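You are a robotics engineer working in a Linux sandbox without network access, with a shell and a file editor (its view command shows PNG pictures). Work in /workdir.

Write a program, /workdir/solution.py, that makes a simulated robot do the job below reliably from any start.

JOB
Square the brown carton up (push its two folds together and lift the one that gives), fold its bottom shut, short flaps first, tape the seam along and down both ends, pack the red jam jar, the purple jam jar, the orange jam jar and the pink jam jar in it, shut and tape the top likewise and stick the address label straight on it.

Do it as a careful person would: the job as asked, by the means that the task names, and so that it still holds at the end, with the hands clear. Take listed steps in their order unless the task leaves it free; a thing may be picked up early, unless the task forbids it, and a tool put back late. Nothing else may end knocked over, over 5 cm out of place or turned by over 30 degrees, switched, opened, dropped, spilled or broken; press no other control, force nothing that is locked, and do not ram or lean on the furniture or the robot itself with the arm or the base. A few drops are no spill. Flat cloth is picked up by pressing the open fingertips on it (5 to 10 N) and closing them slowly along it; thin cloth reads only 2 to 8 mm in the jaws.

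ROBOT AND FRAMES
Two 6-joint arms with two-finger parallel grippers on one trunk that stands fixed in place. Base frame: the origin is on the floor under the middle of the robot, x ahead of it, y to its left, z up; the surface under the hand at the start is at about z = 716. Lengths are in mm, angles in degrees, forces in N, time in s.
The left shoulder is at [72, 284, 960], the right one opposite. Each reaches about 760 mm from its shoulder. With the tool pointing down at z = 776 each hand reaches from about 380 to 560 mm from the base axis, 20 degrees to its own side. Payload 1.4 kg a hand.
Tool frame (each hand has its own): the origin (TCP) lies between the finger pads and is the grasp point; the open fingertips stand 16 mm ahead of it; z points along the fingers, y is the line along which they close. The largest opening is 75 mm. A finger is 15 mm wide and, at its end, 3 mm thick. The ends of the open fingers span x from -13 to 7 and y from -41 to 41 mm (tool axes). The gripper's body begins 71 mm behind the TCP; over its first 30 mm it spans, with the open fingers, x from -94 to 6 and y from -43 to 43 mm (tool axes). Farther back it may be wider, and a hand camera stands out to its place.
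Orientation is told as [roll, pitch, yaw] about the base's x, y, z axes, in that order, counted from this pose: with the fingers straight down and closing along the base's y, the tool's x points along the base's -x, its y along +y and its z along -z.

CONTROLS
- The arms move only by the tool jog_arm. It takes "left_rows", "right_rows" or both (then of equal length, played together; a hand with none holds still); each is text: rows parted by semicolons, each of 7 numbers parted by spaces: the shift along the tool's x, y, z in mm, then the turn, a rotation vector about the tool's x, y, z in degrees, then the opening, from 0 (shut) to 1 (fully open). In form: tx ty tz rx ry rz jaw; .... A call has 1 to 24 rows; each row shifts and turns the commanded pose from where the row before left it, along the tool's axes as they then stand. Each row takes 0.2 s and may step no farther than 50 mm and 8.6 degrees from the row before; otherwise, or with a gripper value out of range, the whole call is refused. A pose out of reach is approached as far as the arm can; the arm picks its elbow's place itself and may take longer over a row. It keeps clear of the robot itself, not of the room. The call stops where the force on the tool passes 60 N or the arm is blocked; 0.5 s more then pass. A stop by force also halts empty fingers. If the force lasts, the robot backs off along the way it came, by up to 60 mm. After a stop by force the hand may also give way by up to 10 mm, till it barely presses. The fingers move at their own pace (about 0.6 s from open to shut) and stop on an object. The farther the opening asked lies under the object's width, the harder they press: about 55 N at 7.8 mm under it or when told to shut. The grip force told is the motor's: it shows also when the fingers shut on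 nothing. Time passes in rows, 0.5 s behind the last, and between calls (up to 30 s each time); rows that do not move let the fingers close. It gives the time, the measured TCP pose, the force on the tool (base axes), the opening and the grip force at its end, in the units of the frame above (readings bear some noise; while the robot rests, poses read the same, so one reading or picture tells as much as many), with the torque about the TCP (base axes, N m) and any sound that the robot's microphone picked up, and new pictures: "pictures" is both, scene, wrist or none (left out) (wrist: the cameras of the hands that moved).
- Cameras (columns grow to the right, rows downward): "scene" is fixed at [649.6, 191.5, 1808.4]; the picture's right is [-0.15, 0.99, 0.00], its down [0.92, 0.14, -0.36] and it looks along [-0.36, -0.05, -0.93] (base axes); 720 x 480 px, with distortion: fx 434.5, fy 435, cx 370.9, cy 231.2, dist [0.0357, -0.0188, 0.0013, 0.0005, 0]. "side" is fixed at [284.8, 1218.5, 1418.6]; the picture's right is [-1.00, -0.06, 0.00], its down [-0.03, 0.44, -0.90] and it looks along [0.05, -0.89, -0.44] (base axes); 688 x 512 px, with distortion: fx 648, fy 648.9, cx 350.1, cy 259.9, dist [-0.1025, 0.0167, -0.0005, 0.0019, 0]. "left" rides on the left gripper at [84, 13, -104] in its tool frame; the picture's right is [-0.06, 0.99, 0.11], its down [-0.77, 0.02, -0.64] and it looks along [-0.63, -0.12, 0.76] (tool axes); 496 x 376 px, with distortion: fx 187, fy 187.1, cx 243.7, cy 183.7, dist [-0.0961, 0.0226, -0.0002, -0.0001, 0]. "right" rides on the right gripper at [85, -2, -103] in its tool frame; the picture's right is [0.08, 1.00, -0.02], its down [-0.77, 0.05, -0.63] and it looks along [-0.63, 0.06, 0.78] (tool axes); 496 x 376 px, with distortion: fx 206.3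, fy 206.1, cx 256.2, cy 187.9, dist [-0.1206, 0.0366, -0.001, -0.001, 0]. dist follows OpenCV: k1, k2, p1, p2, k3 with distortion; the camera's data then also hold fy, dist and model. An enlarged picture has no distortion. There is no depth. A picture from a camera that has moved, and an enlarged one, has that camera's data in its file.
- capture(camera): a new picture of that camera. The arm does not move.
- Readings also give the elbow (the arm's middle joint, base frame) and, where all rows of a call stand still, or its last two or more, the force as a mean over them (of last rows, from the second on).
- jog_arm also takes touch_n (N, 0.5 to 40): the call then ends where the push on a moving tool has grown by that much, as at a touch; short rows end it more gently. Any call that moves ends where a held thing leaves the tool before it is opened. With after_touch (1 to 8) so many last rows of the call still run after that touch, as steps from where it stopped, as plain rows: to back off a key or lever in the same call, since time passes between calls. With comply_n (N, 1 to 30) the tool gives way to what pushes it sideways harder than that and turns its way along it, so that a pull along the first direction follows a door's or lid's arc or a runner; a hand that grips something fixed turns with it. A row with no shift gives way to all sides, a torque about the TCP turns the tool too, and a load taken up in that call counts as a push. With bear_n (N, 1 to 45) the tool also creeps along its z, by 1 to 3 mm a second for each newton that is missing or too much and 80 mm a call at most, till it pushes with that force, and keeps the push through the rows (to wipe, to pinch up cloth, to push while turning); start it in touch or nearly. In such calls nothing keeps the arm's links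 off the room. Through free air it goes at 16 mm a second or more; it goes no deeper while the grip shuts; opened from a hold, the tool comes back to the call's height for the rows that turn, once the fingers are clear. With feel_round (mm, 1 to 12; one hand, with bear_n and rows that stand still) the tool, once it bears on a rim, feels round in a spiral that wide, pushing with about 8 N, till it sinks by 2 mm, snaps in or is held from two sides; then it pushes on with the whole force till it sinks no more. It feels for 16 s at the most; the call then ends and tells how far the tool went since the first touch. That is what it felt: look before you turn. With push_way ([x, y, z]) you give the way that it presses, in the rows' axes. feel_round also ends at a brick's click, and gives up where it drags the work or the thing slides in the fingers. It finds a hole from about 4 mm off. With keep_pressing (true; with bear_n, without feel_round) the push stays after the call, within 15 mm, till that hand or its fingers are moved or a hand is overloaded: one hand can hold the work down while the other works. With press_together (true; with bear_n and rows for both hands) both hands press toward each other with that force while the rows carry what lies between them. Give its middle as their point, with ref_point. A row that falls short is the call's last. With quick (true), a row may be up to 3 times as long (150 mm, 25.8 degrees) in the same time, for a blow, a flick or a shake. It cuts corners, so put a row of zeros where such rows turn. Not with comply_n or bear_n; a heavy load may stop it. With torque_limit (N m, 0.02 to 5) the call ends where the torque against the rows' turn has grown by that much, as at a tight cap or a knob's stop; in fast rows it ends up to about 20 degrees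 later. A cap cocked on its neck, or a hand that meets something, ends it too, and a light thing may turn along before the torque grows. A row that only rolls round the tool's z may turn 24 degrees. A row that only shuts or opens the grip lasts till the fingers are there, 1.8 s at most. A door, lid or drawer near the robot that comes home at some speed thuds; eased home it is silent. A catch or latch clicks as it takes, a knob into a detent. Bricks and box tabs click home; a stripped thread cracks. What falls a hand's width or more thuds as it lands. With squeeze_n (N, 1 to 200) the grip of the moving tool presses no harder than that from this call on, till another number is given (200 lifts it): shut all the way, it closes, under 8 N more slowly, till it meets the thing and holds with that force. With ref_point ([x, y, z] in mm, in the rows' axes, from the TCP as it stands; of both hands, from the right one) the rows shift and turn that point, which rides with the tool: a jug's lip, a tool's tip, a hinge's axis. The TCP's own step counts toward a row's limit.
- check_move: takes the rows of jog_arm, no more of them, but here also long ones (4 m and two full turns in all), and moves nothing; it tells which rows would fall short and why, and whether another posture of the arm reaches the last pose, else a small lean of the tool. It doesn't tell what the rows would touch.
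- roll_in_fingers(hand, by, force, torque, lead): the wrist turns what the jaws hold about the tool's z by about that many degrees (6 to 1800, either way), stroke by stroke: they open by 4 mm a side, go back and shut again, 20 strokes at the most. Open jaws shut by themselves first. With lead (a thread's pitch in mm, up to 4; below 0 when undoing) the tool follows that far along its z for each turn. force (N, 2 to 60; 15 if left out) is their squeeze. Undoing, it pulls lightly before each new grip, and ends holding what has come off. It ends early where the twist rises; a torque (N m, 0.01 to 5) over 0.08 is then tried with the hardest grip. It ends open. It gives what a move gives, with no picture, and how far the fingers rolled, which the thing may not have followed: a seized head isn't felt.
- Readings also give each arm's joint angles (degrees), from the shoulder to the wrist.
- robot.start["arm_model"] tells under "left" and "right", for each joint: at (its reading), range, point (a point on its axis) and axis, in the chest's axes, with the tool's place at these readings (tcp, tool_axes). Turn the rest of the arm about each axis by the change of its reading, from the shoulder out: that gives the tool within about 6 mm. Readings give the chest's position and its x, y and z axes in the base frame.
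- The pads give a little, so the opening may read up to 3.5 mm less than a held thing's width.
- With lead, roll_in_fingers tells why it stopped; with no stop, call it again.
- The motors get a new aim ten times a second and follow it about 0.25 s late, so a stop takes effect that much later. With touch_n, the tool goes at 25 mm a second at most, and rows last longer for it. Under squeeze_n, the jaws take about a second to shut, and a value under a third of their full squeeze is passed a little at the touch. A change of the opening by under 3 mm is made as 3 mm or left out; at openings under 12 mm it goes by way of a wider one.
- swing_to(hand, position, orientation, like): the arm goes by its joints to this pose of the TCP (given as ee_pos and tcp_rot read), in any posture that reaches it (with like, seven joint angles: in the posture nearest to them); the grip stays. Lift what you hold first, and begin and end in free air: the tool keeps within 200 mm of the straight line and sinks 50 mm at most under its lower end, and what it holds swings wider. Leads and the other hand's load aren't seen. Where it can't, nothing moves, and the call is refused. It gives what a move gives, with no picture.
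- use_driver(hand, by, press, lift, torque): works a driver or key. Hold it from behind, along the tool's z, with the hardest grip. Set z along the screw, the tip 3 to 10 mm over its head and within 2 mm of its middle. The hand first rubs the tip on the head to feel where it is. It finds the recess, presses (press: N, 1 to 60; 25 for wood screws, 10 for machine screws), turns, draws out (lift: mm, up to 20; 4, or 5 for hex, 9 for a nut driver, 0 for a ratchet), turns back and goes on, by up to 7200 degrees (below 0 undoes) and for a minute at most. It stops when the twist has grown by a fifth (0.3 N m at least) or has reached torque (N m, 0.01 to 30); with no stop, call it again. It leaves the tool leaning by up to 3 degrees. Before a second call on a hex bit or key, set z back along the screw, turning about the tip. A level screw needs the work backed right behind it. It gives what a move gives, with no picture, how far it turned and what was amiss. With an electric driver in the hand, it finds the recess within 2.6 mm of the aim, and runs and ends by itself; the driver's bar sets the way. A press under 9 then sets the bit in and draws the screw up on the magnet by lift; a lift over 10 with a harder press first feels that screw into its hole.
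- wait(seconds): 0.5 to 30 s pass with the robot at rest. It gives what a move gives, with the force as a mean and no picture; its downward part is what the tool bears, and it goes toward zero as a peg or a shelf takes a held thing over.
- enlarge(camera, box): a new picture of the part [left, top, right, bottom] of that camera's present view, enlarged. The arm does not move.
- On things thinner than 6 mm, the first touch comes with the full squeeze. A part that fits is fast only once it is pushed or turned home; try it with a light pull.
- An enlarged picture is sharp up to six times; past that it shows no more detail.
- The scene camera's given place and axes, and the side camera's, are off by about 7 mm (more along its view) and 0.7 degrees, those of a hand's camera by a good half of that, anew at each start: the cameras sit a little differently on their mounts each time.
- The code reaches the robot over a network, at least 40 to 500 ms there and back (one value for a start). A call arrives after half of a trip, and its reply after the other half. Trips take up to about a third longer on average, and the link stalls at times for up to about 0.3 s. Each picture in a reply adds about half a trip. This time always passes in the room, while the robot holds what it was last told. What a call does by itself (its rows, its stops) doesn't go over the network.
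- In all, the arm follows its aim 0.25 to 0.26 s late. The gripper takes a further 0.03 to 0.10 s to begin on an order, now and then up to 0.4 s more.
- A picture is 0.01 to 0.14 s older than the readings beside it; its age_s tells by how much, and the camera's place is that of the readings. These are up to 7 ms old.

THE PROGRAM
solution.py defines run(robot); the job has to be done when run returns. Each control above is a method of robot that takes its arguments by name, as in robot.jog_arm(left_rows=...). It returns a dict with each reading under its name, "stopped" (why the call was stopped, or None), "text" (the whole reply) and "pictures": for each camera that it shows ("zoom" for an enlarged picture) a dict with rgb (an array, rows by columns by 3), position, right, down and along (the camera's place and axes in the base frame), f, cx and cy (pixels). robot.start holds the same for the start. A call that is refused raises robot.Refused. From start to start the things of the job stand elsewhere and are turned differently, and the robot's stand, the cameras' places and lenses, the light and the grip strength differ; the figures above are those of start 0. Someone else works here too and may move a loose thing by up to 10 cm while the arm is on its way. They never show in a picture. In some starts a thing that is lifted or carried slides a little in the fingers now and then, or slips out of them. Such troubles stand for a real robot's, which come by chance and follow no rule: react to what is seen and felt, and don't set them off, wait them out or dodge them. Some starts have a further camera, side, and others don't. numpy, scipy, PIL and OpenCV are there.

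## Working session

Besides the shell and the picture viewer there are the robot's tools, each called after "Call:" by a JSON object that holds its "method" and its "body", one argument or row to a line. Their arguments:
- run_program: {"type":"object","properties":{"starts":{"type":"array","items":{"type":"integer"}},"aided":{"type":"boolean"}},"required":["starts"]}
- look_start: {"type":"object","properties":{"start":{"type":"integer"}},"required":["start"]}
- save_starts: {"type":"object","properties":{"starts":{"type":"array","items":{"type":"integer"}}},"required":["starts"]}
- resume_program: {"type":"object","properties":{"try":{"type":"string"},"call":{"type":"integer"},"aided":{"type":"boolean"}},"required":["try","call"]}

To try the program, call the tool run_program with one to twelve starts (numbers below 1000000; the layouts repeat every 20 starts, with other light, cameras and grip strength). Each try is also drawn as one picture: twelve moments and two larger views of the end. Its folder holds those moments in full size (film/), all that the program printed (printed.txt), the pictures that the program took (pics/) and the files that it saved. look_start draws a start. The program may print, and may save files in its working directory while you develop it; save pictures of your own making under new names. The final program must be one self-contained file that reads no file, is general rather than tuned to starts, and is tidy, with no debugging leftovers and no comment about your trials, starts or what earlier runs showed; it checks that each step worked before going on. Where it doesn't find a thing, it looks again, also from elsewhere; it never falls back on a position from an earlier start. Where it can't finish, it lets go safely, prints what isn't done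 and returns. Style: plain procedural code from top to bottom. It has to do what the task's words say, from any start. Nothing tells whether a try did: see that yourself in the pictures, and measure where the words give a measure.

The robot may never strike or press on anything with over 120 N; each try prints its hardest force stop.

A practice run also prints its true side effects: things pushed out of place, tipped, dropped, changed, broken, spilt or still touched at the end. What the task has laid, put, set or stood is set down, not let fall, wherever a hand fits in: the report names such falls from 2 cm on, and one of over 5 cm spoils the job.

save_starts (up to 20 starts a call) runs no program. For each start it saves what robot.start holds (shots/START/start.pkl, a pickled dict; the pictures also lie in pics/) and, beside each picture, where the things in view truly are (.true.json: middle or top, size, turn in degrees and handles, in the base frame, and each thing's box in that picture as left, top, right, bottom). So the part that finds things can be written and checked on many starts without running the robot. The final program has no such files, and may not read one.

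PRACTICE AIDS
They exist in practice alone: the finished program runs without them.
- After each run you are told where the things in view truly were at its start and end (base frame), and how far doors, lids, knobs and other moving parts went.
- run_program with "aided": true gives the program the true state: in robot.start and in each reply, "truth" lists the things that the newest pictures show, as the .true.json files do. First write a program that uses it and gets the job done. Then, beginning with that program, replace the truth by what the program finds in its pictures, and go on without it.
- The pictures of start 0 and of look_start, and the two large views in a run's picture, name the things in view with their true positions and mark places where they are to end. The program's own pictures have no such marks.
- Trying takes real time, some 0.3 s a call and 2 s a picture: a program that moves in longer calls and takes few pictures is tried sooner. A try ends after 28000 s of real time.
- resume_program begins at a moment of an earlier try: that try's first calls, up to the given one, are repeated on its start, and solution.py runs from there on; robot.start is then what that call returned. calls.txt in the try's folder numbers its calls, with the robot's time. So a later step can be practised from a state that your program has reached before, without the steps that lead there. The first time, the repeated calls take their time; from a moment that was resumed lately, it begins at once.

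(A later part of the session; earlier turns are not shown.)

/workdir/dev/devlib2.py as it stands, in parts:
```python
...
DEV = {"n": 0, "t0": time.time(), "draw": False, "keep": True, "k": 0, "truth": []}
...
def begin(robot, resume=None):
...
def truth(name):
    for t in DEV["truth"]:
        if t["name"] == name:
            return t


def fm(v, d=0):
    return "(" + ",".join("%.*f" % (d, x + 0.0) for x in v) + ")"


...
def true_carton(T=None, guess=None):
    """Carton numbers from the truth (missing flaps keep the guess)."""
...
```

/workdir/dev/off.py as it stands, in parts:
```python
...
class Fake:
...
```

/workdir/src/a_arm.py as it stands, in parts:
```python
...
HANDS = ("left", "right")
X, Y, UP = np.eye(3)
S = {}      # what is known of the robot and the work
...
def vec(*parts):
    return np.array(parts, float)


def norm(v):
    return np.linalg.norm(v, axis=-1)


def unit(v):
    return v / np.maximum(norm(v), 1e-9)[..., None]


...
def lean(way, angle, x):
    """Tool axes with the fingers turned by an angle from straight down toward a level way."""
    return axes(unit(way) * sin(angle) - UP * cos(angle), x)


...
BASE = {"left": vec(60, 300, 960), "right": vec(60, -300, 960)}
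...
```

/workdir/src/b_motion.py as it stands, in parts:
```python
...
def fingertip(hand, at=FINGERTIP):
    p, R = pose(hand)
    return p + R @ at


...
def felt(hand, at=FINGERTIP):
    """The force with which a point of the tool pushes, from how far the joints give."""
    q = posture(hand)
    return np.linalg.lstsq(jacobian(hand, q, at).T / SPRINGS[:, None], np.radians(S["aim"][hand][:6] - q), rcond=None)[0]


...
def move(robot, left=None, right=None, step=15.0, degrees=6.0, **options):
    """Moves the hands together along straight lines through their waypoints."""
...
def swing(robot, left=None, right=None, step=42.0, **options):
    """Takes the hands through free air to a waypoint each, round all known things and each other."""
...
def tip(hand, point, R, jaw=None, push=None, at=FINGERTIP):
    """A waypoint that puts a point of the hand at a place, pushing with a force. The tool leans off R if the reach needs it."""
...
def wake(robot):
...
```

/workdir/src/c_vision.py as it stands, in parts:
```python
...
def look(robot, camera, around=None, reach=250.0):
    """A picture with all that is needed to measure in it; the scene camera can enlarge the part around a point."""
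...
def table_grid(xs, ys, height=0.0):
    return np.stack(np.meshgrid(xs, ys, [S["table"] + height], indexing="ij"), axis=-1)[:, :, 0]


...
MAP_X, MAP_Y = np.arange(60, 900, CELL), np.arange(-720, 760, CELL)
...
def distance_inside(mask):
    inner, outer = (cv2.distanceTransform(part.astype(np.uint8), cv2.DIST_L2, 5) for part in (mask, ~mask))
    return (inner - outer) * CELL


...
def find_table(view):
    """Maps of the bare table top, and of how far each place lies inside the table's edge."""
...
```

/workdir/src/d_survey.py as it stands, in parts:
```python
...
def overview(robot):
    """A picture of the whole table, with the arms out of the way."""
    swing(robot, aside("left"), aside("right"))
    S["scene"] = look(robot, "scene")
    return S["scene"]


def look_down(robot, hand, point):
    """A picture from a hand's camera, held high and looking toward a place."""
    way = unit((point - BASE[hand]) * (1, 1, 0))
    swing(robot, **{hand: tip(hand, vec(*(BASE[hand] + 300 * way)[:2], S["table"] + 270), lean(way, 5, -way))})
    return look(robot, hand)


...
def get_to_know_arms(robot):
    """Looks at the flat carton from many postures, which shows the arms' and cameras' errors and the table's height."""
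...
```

```bash
cd /workdir && cat dev/e4.py dev/e5.py dev/e7.py dev/e8.py dev/e9.py dev/e10.py dev/e11.py dev/e12.py dev/e13.py; cat dev/aid.py; nproc; free -g
```

```text
def tip(p,R,at=(0,0,16)): return p-R@vec(*at)
def run(robot):
    robot=begin(robot)
    zt=726
    c=vec(490,56,zt); u=vec(cos(-92),sin(-92),0); v=np.cross(UP,u)
    RL=axes(-UP*cos(28)+v*sin(28),x=-u)
    RR=axes(-UP-u*0.3+v*0.1,x=-v)
    pl=c+u*25-v*140; pr=c+u*262-v*25
    swing(robot,left=(tip(pl+UP*100,RL),RL,0.0),right=(tip(pr+UP*100,RR),RR,0.0))
    move(robot,left=(tip(pl-UP*8,RL),RL),right=(tip(pr+UP*25,RR),RR),step=15)
    z0=pose('left')[0][2]; show('table')
    a=S['aim']['left'][0].copy(); a[2]=z0+8
    move(robot,left=(a+v*4,),step=5); print(pose('left')[0][2]-z0)
    a[2]+=5.5-(pose('left')[0][2]-z0)
    move(robot,left=(a+v*30,),step=5); print(pose('left')[0][2]-z0); show('against')
    p=pose('left')[0]; p[2]=z0+2
    move(robot,left=pushing('left',p,RL,-UP*10),step=5); print(pose('left')[0][2]-z0); show('pressed')
    snap(robot,'lip','left')
    c=c+v*8; pr=pr+v*8
    move(robot,right=[(tip(pr-UP*3,RR),),(tip(pr-u*35-UP*3,RR),)],step=6); show('pushed')
    hinge=c+u*99-v*30
    for a0 in range(0,45,15):
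        move(robot,right=[(tip(hinge+125*(u*cos(a)+UP*sin(a)),RR),) for a in range(a0+5,a0+16,5)],step=8)
        show('arc %d'%(a0+15)); print(fm(felt('right'),1))
    snap(robot,'up','side',c+u*75,300)
    move(robot,right=(S['aim']['right'][0]+u*90,))
    show('released')
    robot.wait(seconds=3); show('later')
def tip(p,R,at=(0,0,16)): return p-R@vec(*at)
def run(robot):
    robot=begin(robot,('010_start8',4))
    zt=721
    c=vec(490,55,zt); u=vec(cos(-92),sin(-92),0); v=np.cross(UP,u)
    RL=S['aim']['left'][1]; a=S['aim']['left'][0]
    move(robot,left=[(a-v*25,),(a-v*25-UP*4,),(a-v*12-UP*4,)],step=5); show('before')
    a=a-UP*(4+pose('left')[0][2]+16*RL[2,2]-726.5)
    move(robot,left=(a+v*2,),step=4); show('on')
    p=pose('left')[0]
    move(robot,left=pushing('left',p-UP*2,RL,-UP*14+v*1),step=5); show('pressed')
    c=c+v*6
    snap(robot,'lip','left')
    RR=axes(-UP-u*0.3+v*0.1,x=-v)
    pr=c+u*262-v*108
    move(robot,right=[(tip(pr+UP*25,RR),RR),(tip(pr-UP*1,RR),),pushing('right',tip(pr-u*15,RR),RR,-u*8-UP)],step=10); show('pushed')
    hinge=c+u*99-v*108
    for a in range(5,41,5):
        move(robot,right=pushing('right',tip(hinge+148*(u*cos(a)+UP*sin(a)),RR),RR,-u*8),step=6)
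        show('arc %d'%(a)); print(fm(felt('right'),1))
    snap(robot,'up','side',c+u*75,300)
    move(robot,right=(S['aim']['right'][0]+u*90,RR))
    show('released')
    robot.wait(seconds=3); show('later')
def tip(p,R,at=(0,0,16)): return p-R@vec(*at)
ROLLER=vec(141.5,-50.5,0)
def gshow(tag):
    t=truth('red tape gun'); p,R=pose('left')
    s=''
    if t: s='gun %s y%d t%d in hand c%s h%s'%(fm(t['centre']),t['yaw'],t['tilt'],fm(R.T@(vec(*t['centre'])-p)),fm(R.T@(vec(*t['handles'][0])-p)))
    if 'roller' in S: s+=' roller %s F%s'%(fm(p+R@S['roller']),fm(felt('left',S['roller']),1))
    print('[%d] %s'%(DEV['n'],tag),s,'gap %.1f'%gap('left'),fm(force('left')),[x for x in DEV['truth'] if 'tape' in x['name'] and 'gun' not in x['name']])
def run(robot):
    robot=begin(robot)
    g=vec(457,305,755-5); G=turn(UP,-5)
    R=G@axes(vec(sin(10),0,-cos(10)),x=vec(-1,0,0)); a=vec(-66,-17,-2)
    swing(robot,left=(g+G@a+UP*80,R,0.7))
    move(robot,left=(g+G@a,R),step=15); grip(robot,left=0); gshow('gripped')
    piv=g+G@vec(20,0,0); T=turn(UP,60)
    way=[(piv+turn(UP,k)@(g+G@a-piv)+UP*25,turn(UP,k)@R) for k in range(0,61,6)]
    move(robot,left=way[0],step=8); gshow('lifted')
    move(robot,left=way[1:]+[(way[-1][0]-UP*25,)],step=12); grip(robot,left=0.7); gshow('turned')
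    g=piv+T@(g-piv); G=T@G
    Rg=axes(vec(sin(10),0,-cos(10)),x=vec(1,0,0)); a=vec(-44,-17,-3)
    move(robot,left=(pose('left')[0]+UP*80,))
    swing(robot,left=(g+G@a+UP*80,G@Rg,0.7)); robot.capture(camera='left'); gshow('above')
    t=truth('red tape gun'); g=vec(*t['centre'])-UP*5; G=turn(UP,t['yaw'])
    move(robot,left=[(g+G@a+UP*50,G@Rg),(g+G@a,G@Rg)],step=15); grip(robot,left=0); gshow('gripped')
    S['roller']=Rg.T@(ROLLER-a); S['Rg']=Rg
    move(robot,left=(g+G@a+UP*150,),step=15); gshow('lifted')
    t=vec(cos(40),sin(40),0)
    def at(roller,beta):
        gx=-UP*sin(beta)-t*cos(beta); gy=UP*cos(beta)-t*sin(beta); R=np.column_stack([gx,gy,np.cross(gx,gy)])@Rg
        return roller-R@S['roller'],R
    r0=vec(420,-30,750)
    swing(robot,left=at(r0+UP*60,80),step=25); gshow('upright')
    snap(robot,'up','side',r0+UP*150,250)
    snap(robot,'up','left')
def run(robot):
    robot=begin(robot,('022_start8',15))
    Rg=S['Rg']
    t=vec(cos(35),sin(35),0)
    def at(roller,beta,F=(0,0,0)):
        gx=-UP*sin(beta)-t*cos(beta); gy=UP*cos(beta)-t*sin(beta); R=turn(t,3.3)@np.column_stack([gx,gy,np.cross(gx,gy)])@Rg
        return pushing('left',*pushing('left',roller-R@S['roller'],R,UP*4,(60,0,0)),vec(*F),S['roller'])
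    r0=vec(430,10,748)
    move(robot,left=at(r0+UP*20,80),step=15); gshow('above')
    move(robot,left=[at(r0,80),at(r0,80,-UP*4)],step=6); gshow('down')
    for s,b,F in ((0,80,4),(30,80,14),(60,40,4),(90,40,12)):
        move(robot,left=[at(r0+t*s,b,-UP*F),at(r0+t*(s+30),b,-UP*F)],step=8); gshow('roll')
    snap(robot,'rolled','side',r0+t*60+UP*20,130)
    robot.capture(camera='side')
    move(robot,left=[at(r0+t*120+UP*3,40),at(r0+t*165+UP*20,40)],step=6); gshow('span')
    move(robot,left=[at(r0+t*165+UP*20,b) for b in range(45,96,5)],step=12); gshow('tipped')
    snap(robot,'span','side',r0+t*100+UP*20,130)
    move(robot,left=[at(r0+t*165+UP*20,b) for b in range(100,136,5)],step=12); gshow('tipped')
    snap(robot,'tipped','side',r0+t*100+UP*20,130)
    move(robot,left=at(r0+t*190+UP*0,135),step=6); gshow('pulled')
    move(robot,left=[at(r0+t*190+UP*(15+145-b),b) for b in range(135,79,-5)],step=12); gshow('away')
    snap(robot,'away','side',r0+t*100+UP*20,130)
def run(robot):
    robot=begin(robot,('021_start8',13))
    rng=np.random.default_rng(1)
    swing(robot,right=(vec(330,-400,1050),DOWN_POSE))
    q0=joints('left',*S['aim']['left'][:2])[0]
    def ok(q):
        p,R=forward('left',q); b=balls('left',p,R); r=p+R@S['roller']
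        return joints('left',p,R)[1]>6 and beam_gap(b)>40 and (b[:,2]-b[:,3]).min()>800 and r[2]>790 and 260<r[0]<620 and -120<r[1]<380 and 260<p[0]<650 and -120<p[1]<450 and p[2]<1200
    n=0
    while n<90:
        q=q0+rng.normal(size=6)*vec(14,14,18,25,25,40)*(rng.random(6)<.7)
        if not all(ok(q0+(q-q0)*k) for k in (.3,.6,1)) or np.abs(q-q0).max()<5: continue
        swing(robot,left=forward('left',q)); q0=q; n+=1
def run(robot):
    robot=begin(robot,('020_start8',38)); S['table']=726
    for k in range(3): robot.wait(seconds=30)
    c=vec(503,72,726); u=vec(cos(-97),sin(-97),0); hinge=c+u*100; RR=pose('right')[1]
    move(robot,right=[tip(hinge+130*(u*cos(a)+UP*sin(a)),RR) for a in range(132,70,-8)]+[tip(hinge+u*120+UP*130,RR)],step=12); show('rel')
    p,R=pose('left')
    move(robot,left=[(p+UP*22,R),(p+UP*22-R[:,2]*70,)],right=(pose('right')[0]+vec(-40,-30,40),))
    move(robot,left=(pose('left')[0]+vec(-20,60,160),))
    swing(robot,left=PARK['left'])
    robot.capture(camera='scene')
    stand_up(robot)
    robot.capture(camera='scene')
    c,B=true_box('bottom')
    at=fold(robot,'bottom',c,B,'short',(20,45,70,90,112),58,10)
    snap(robot,'short','side',c+UP*50,260)
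    move(robot,**at(100,0,0,110),step=15); bshow('released')
    snap(robot,'rel','side',c+UP*50,260)
def run(robot):
    robot=begin(robot,('034_start8',54))
    robot.capture(camera='scene')
    c,B=true_box('bottom')
    true_up(robot,c,B,DEV['w'])
    c,B=true_box('bottom')
    fold_short(robot,'bottom',c,B)
    robot.capture(camera='scene')
    c,B=true_box('bottom')
    fold_long(robot,'bottom',c,B,-27)
    c,B=true_box('bottom')
    turn_gun(robot,(362,275),-70)
    take_gun(robot)
    swing(robot,left=gun_at(c+B@vec(-60,170,90),B[:,0],80),step=25)
    move(robot,left=[gun_at(c+B@vec(-110,60,90),B[:,0],88),gun_at(c+B@vec(-135,0,75),B[:,0],88)],step=15)
    rshow('near',c,B)
    snap(robot,'gun','side',c+UP*120,300)
    snap(robot,'gun','right')
def run(robot):
    robot=begin(robot,('032_start8',94))
    rng=np.random.default_rng(0); out=[]
    def rows(h,ws):
        p,R,j=S['aim'][h]; t=[]
        for g,G in ws:
            t.append(' '.join('%.3f'%v for v in (*(R.T@(g-p)),*rotvec(R.T@G),j))); p,R=g,G
        return ';'.join(t)
    pl,Rl,_=S['aim']['left']; pr,Rr,_=S['aim']['right']
    for i in range(70):
        a=vec(rng.uniform(200,480),0,rng.uniform(950,1250)); a[1]=-300+(a[0]-60)*.4+190
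        R=turn(UP,rng.uniform(-30,30))@turn(Rl[:,1],rng.uniform(-10,45))@Rl
        ws=[(pl+vec(-20,90,0),Rl),(a,R)]+[(a+vec(3,-8,0)*k,R) for k in range(1,23)]
        if min(joints('left',*w)[1] for w in ws)<2: continue
        r=robot.check_move(left_rows=rows('left',ws))
        out.append((ws,r['text']))
    pickle.dump((out,S['aim'],S['reading']),open('probe.pkl','wb'))
    print(len(out),out[0][1][:600])
def true_gun():
    return vec(335,272,750),turn(UP,-77)
def run(robot):
    robot=begin(robot,('053_start8',246))
    robot.capture(camera='scene')
    c,B=true_box('top')
    take_gun(robot)
    tape(robot,'top',c,B)
    put_gun(robot)
    snap(robot,'end','side',c,200)
    swing(robot,left=tip('left',vec(330,430,900),lean(vec(1,.25,0),45,vec(0,0,-1)),1.0))
    snap(robot,'label','left')
    snap(robot,'label','scene',vec(417,453,800),130)
    snap(robot,'label','side',vec(417,453,800),130)
    print(truth('address label'))


def true_box(end):
    """Box frame from truth: columns a (long, away from the robot), b, n (towards the given end)."""
    P,Q=[],[]
    w=[t['now'] if 'back' not in t['name'] else 180-t['now'] for t in DEV['truth'] if t['name'].endswith('wall')]
    if w: DEV['w']=w[0]
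    w=DEV.get('w',90); d=vec(cos(w),0,sin(w))
    side={'front':-76.75*d,'back':76.75*d,'right':vec(101.75,0,0),'left':vec(-101.75,0,0)}
    for t in DEV['truth']:
        w=t['name'].split()
        if w[0]!='brown' or w[-1]=='inside': continue
        if len(w)==2: P.append(side['front']); Q.append(t['centre'])
        elif w[-1]=='wall': P.append(side[w[2]]); Q.append(t['centre'])
        elif w[-1]=='flap':
            P.append(side[w[2]]+vec(0,(48.2 if w[2] in('front','back') else 44.4)*(1 if w[3]=='top' else -1),0)); Q.append(t['pivot'])
    P,Q=np.array(P,float),np.array(Q,float)
    A=Rotation.align_vectors(Q-Q.mean(0),P-P.mean(0))[0].as_matrix()
    c=Q.mean(0)-A@P.mean(0); n=A[:,1]*(1 if end=='top' else -1); a=A[:,0]*np.sign(A[0,0]+A[1,0])
    return c,np.column_stack([a,np.cross(n,a),n])

def bshow(tag,end='bottom'):
    try:
        c,B=true_box(end); tag+=' box%s az%.0f t%.0f'%(fm(c),atan(B[1,0],B[0,0]),math.degrees(math.acos(min(1,abs(B[2,2])))))
    except Exception as e: pass
    show(tag)

def true_roller():
    t=truth('red tape gun')
    if not t: return None
    G=pose('left')[1]@S['Rg'].T; c=vec(*t['centre'])
    G=Rotation.align_vectors([unit(c-t['handles'][0]),G[:,2]],[unit(vec(94,16.3,0)),UP],weights=[50,1])[0].as_matrix()
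    return c+G@ROLLER,G

def rshow(tag,c,B):
    r=true_roller(); p,R=pose('left')
    s='read%s'%fm(B.T@(p+R@S['roller']-c))
    if r: s+=' true%s beta%.0f roll%.0f'%(fm(B.T@(r[0]-c)),atan(-r[1][2,0],-r[1][:,0]@B[:,0]),math.degrees(math.asin(r[1][2,2])))
    t=truth('brown carton')
    print('[%d]'%DEV['n'],tag,s,'F',fm(B.T@felt('left',S['roller'])),'box',t and fm(B.T@(vec(*t['centre'])-c)-vec(0,77,0)),t and t['yaw'],[round(t['now']) for t in DEV['truth'] if t['name'].endswith('flap') and ('front' in t['name'] or 'back' in t['name'])],[t for t in DEV['truth'] if 'tape' in t['name'] and 'gun' not in t['name']])
2
               total        used        free      shared  buff/cache   available
Mem:               3           0           3           0           0           3
Swap:              0           0           0
```

View /workdir/start0/pics/000_scene.png

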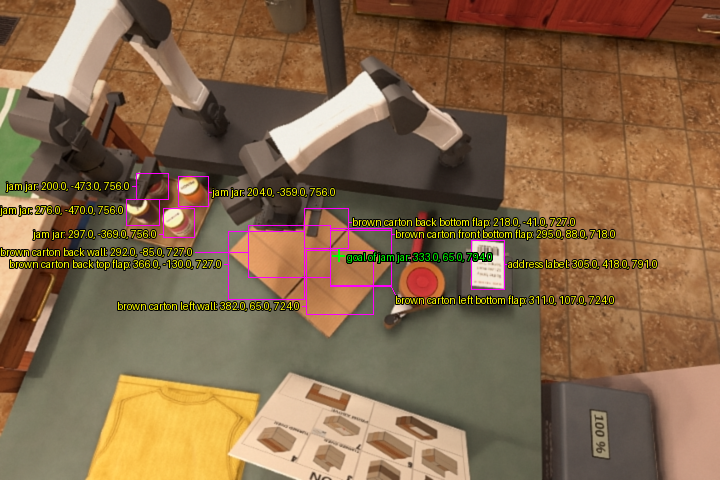

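View /workdir/start0/pics/000_side.png

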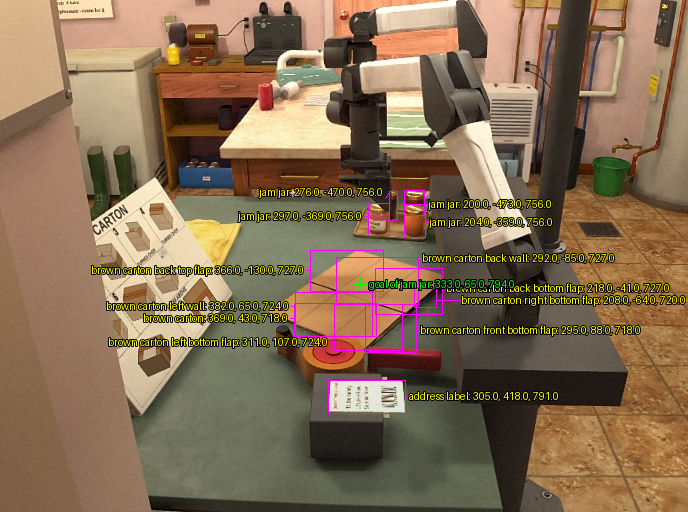

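```bash
cd /workdir && cat > dev/e21.py <<'EOF'
def run(robot):
    robot=begin(robot); wake(robot)
    get_to_know_arms(robot)
    v=overview(robot)
    T=DEV['truth']
    tc=true_carton()
    jars=np.array([t['centre'] for t in T if t['name']=='jam jar']); mid=jars.mean(axis=0)
    g=vec(*truth('red tape gun')['centre']); l=vec(*truth('address label')['centre'])
    print('carton err',fm(S['carton'][:4]-tc[:4],1),'fr',fm(S['friction']['left'],1),fm(S['friction']['right'],1))
    bare,S['on table']=find_table(v)
    look(robot,'scene',mid,140); look(robot,'scene',g,190); look(robot,'scene',l,120)
    look_down(robot,'right',mid); look_down(robot,'left',g); look_down(robot,'left',l)
    free=distance_inside(bare); P=table_grid(MAP_X,MAP_Y)
    S['things'].pop('low things')
    for hand in HANDS:
        overview(robot)
        r=norm((P-BASE[hand])[...,:2])
        score=np.where((r>330)&(r<440)&(P[...,0]>330)&(np.abs(P[...,1])<330),free,0)
        p=P.reshape(-1,3)[score.argmax()]
        if score.max()<45: print('no spot'); continue
        way=unit((p-BASE[hand])*(1,1,0)); R=lean(way,20,-way)
        swing(robot,**{hand:tip(hand,p+UP*220,R)})
        move(robot,**{hand:tip(hand,p+UP*20,R)})
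        a=fingertip(hand)-p
        move(robot,**{hand:tip(hand,p,R,push=-UP*8)},step=6)
        print(hand,'hover',fm(a,1),'touch',fm(fingertip(hand)-p,1),'felt',fm(felt(hand),1))
        move(robot,**{hand:tip(hand,p+UP*220,R)})
    print('real',round(time.time()-DEV['t0']),S['reading']['clock'])
EOF
./mk dev/e21.py && cat > /tmp/d.py <<'EOF'
exec(open('/workdir/dev/off.py').read())
exec(open('/workdir/dev/e21.py').read())
try: run(Fake(8))
except Trouble as e: print('trouble',e)
print(open('log.txt').read()[-1500:])
EOF
time python3 /tmp/d.py
```

```text
trouble the pictures of the carton do not agree
7,2.8) (3.6,6.4,4.6,2.2,1.6,2.5) 0.22
[177] sight 145 right (0.0,0.0,0.0,0.0,0.0,0.0) (30.0,30.0,30.0,5.0,5.0,5.0) 0.00
[177] sight 148 left (0.0,0.0,0.0,0.0,0.0,0.0) (30.0,30.0,30.0,5.0,5.0,5.0) 0.00
[177] sight 149 right (0.0,2.7,-17.6,-2.9,1.6,-4.2) (1.5,21.1,15.5,0.8,3.1,2.5) 0.06
[177] sight 152 left (-32.3,-12.5,4.3,-2.3,0.7,-1.0) (13.7,26.2,20.0,4.3,4.9,4.3) 0.04
[177] sight 153 right (-33.9,-46.0,29.0,-0.3,1.3,1.6) (2.8,1.6,4.5,1.2,2.3,1.6) 0.11
[177] sight 156 left (3.5,4.6,-5.2,0.8,-0.4,1.1) (20.2,14.3,14.6,4.2,4.5,2.2) 0.04
[177] sight 157 right (0.0,0.0,0.0,0.0,0.0,0.0) (30.0,30.0,30.0,5.0,5.0,5.0) 0.00
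[177] sight 160 left (0.1,2.6,-3.4,-0.1,0.2,0.4) (30.0,26.0,22.3,4.9,4.9,4.4) 0.01
[177] sight 161 right (0.0,0.0,0.0,0.0,0.0,0.0) (30.0,30.0,30.0,5.0,5.0,5.0) 0.00
[177] sight 164 left (-24.4,-0.2,6.1,-10.0,-1.0,-0.4) (5.6,25.8,14.5,0.9,2.7,4.1) 0.07
[177] sight 165 right (23.2,11.5,15.4,-1.1,-1.2,-0.3) (14.3,9.9,18.6,2.6,4.7,3.2) 0.04
[177] sight 168 left (-0.5,-6.9,6.9,-0.0,0.0,0.3) (30.0,21.8,21.8,5.0,5.0,4.9) 0.01
[177] sight 169 right (0.0,0.0,0.0,0.0,0.0,0.0) (30.0,30.0,30.0,5.0,5.0,5.0) 0.00
[177] sight 172 left (1.8,-0.0,1.0,-0.1,0.1,0.0) (16.0,30.0,26.7,4.9,4.9,5.0) 0.01
[177] sight 173 right (-24.6,15.9,21.2,2.8,0.4,-0.5) (3.4,3.6,3.8,1.2,3.8,3.4) 0.06
[177] calib (501.3,70.0,715.5,-92.0) (1) scale 1.008 (-0.0,0.2,0.3,-0.0,0.0,0.0,0.9,0.0,1.6,0.0,-0.7,0.0,-0.0,-0.0,0.0,-0.0,0.0) (-0.0,0.2,0.3,-0.0,-0.0,0.0,0.9,-0.0,1.6,0.0,-0.7,0.0,0.0,0.0,0.0,-0.0,0.0)

real	0m14.867s
user	0m15.251s
sys	0m0.554s
```

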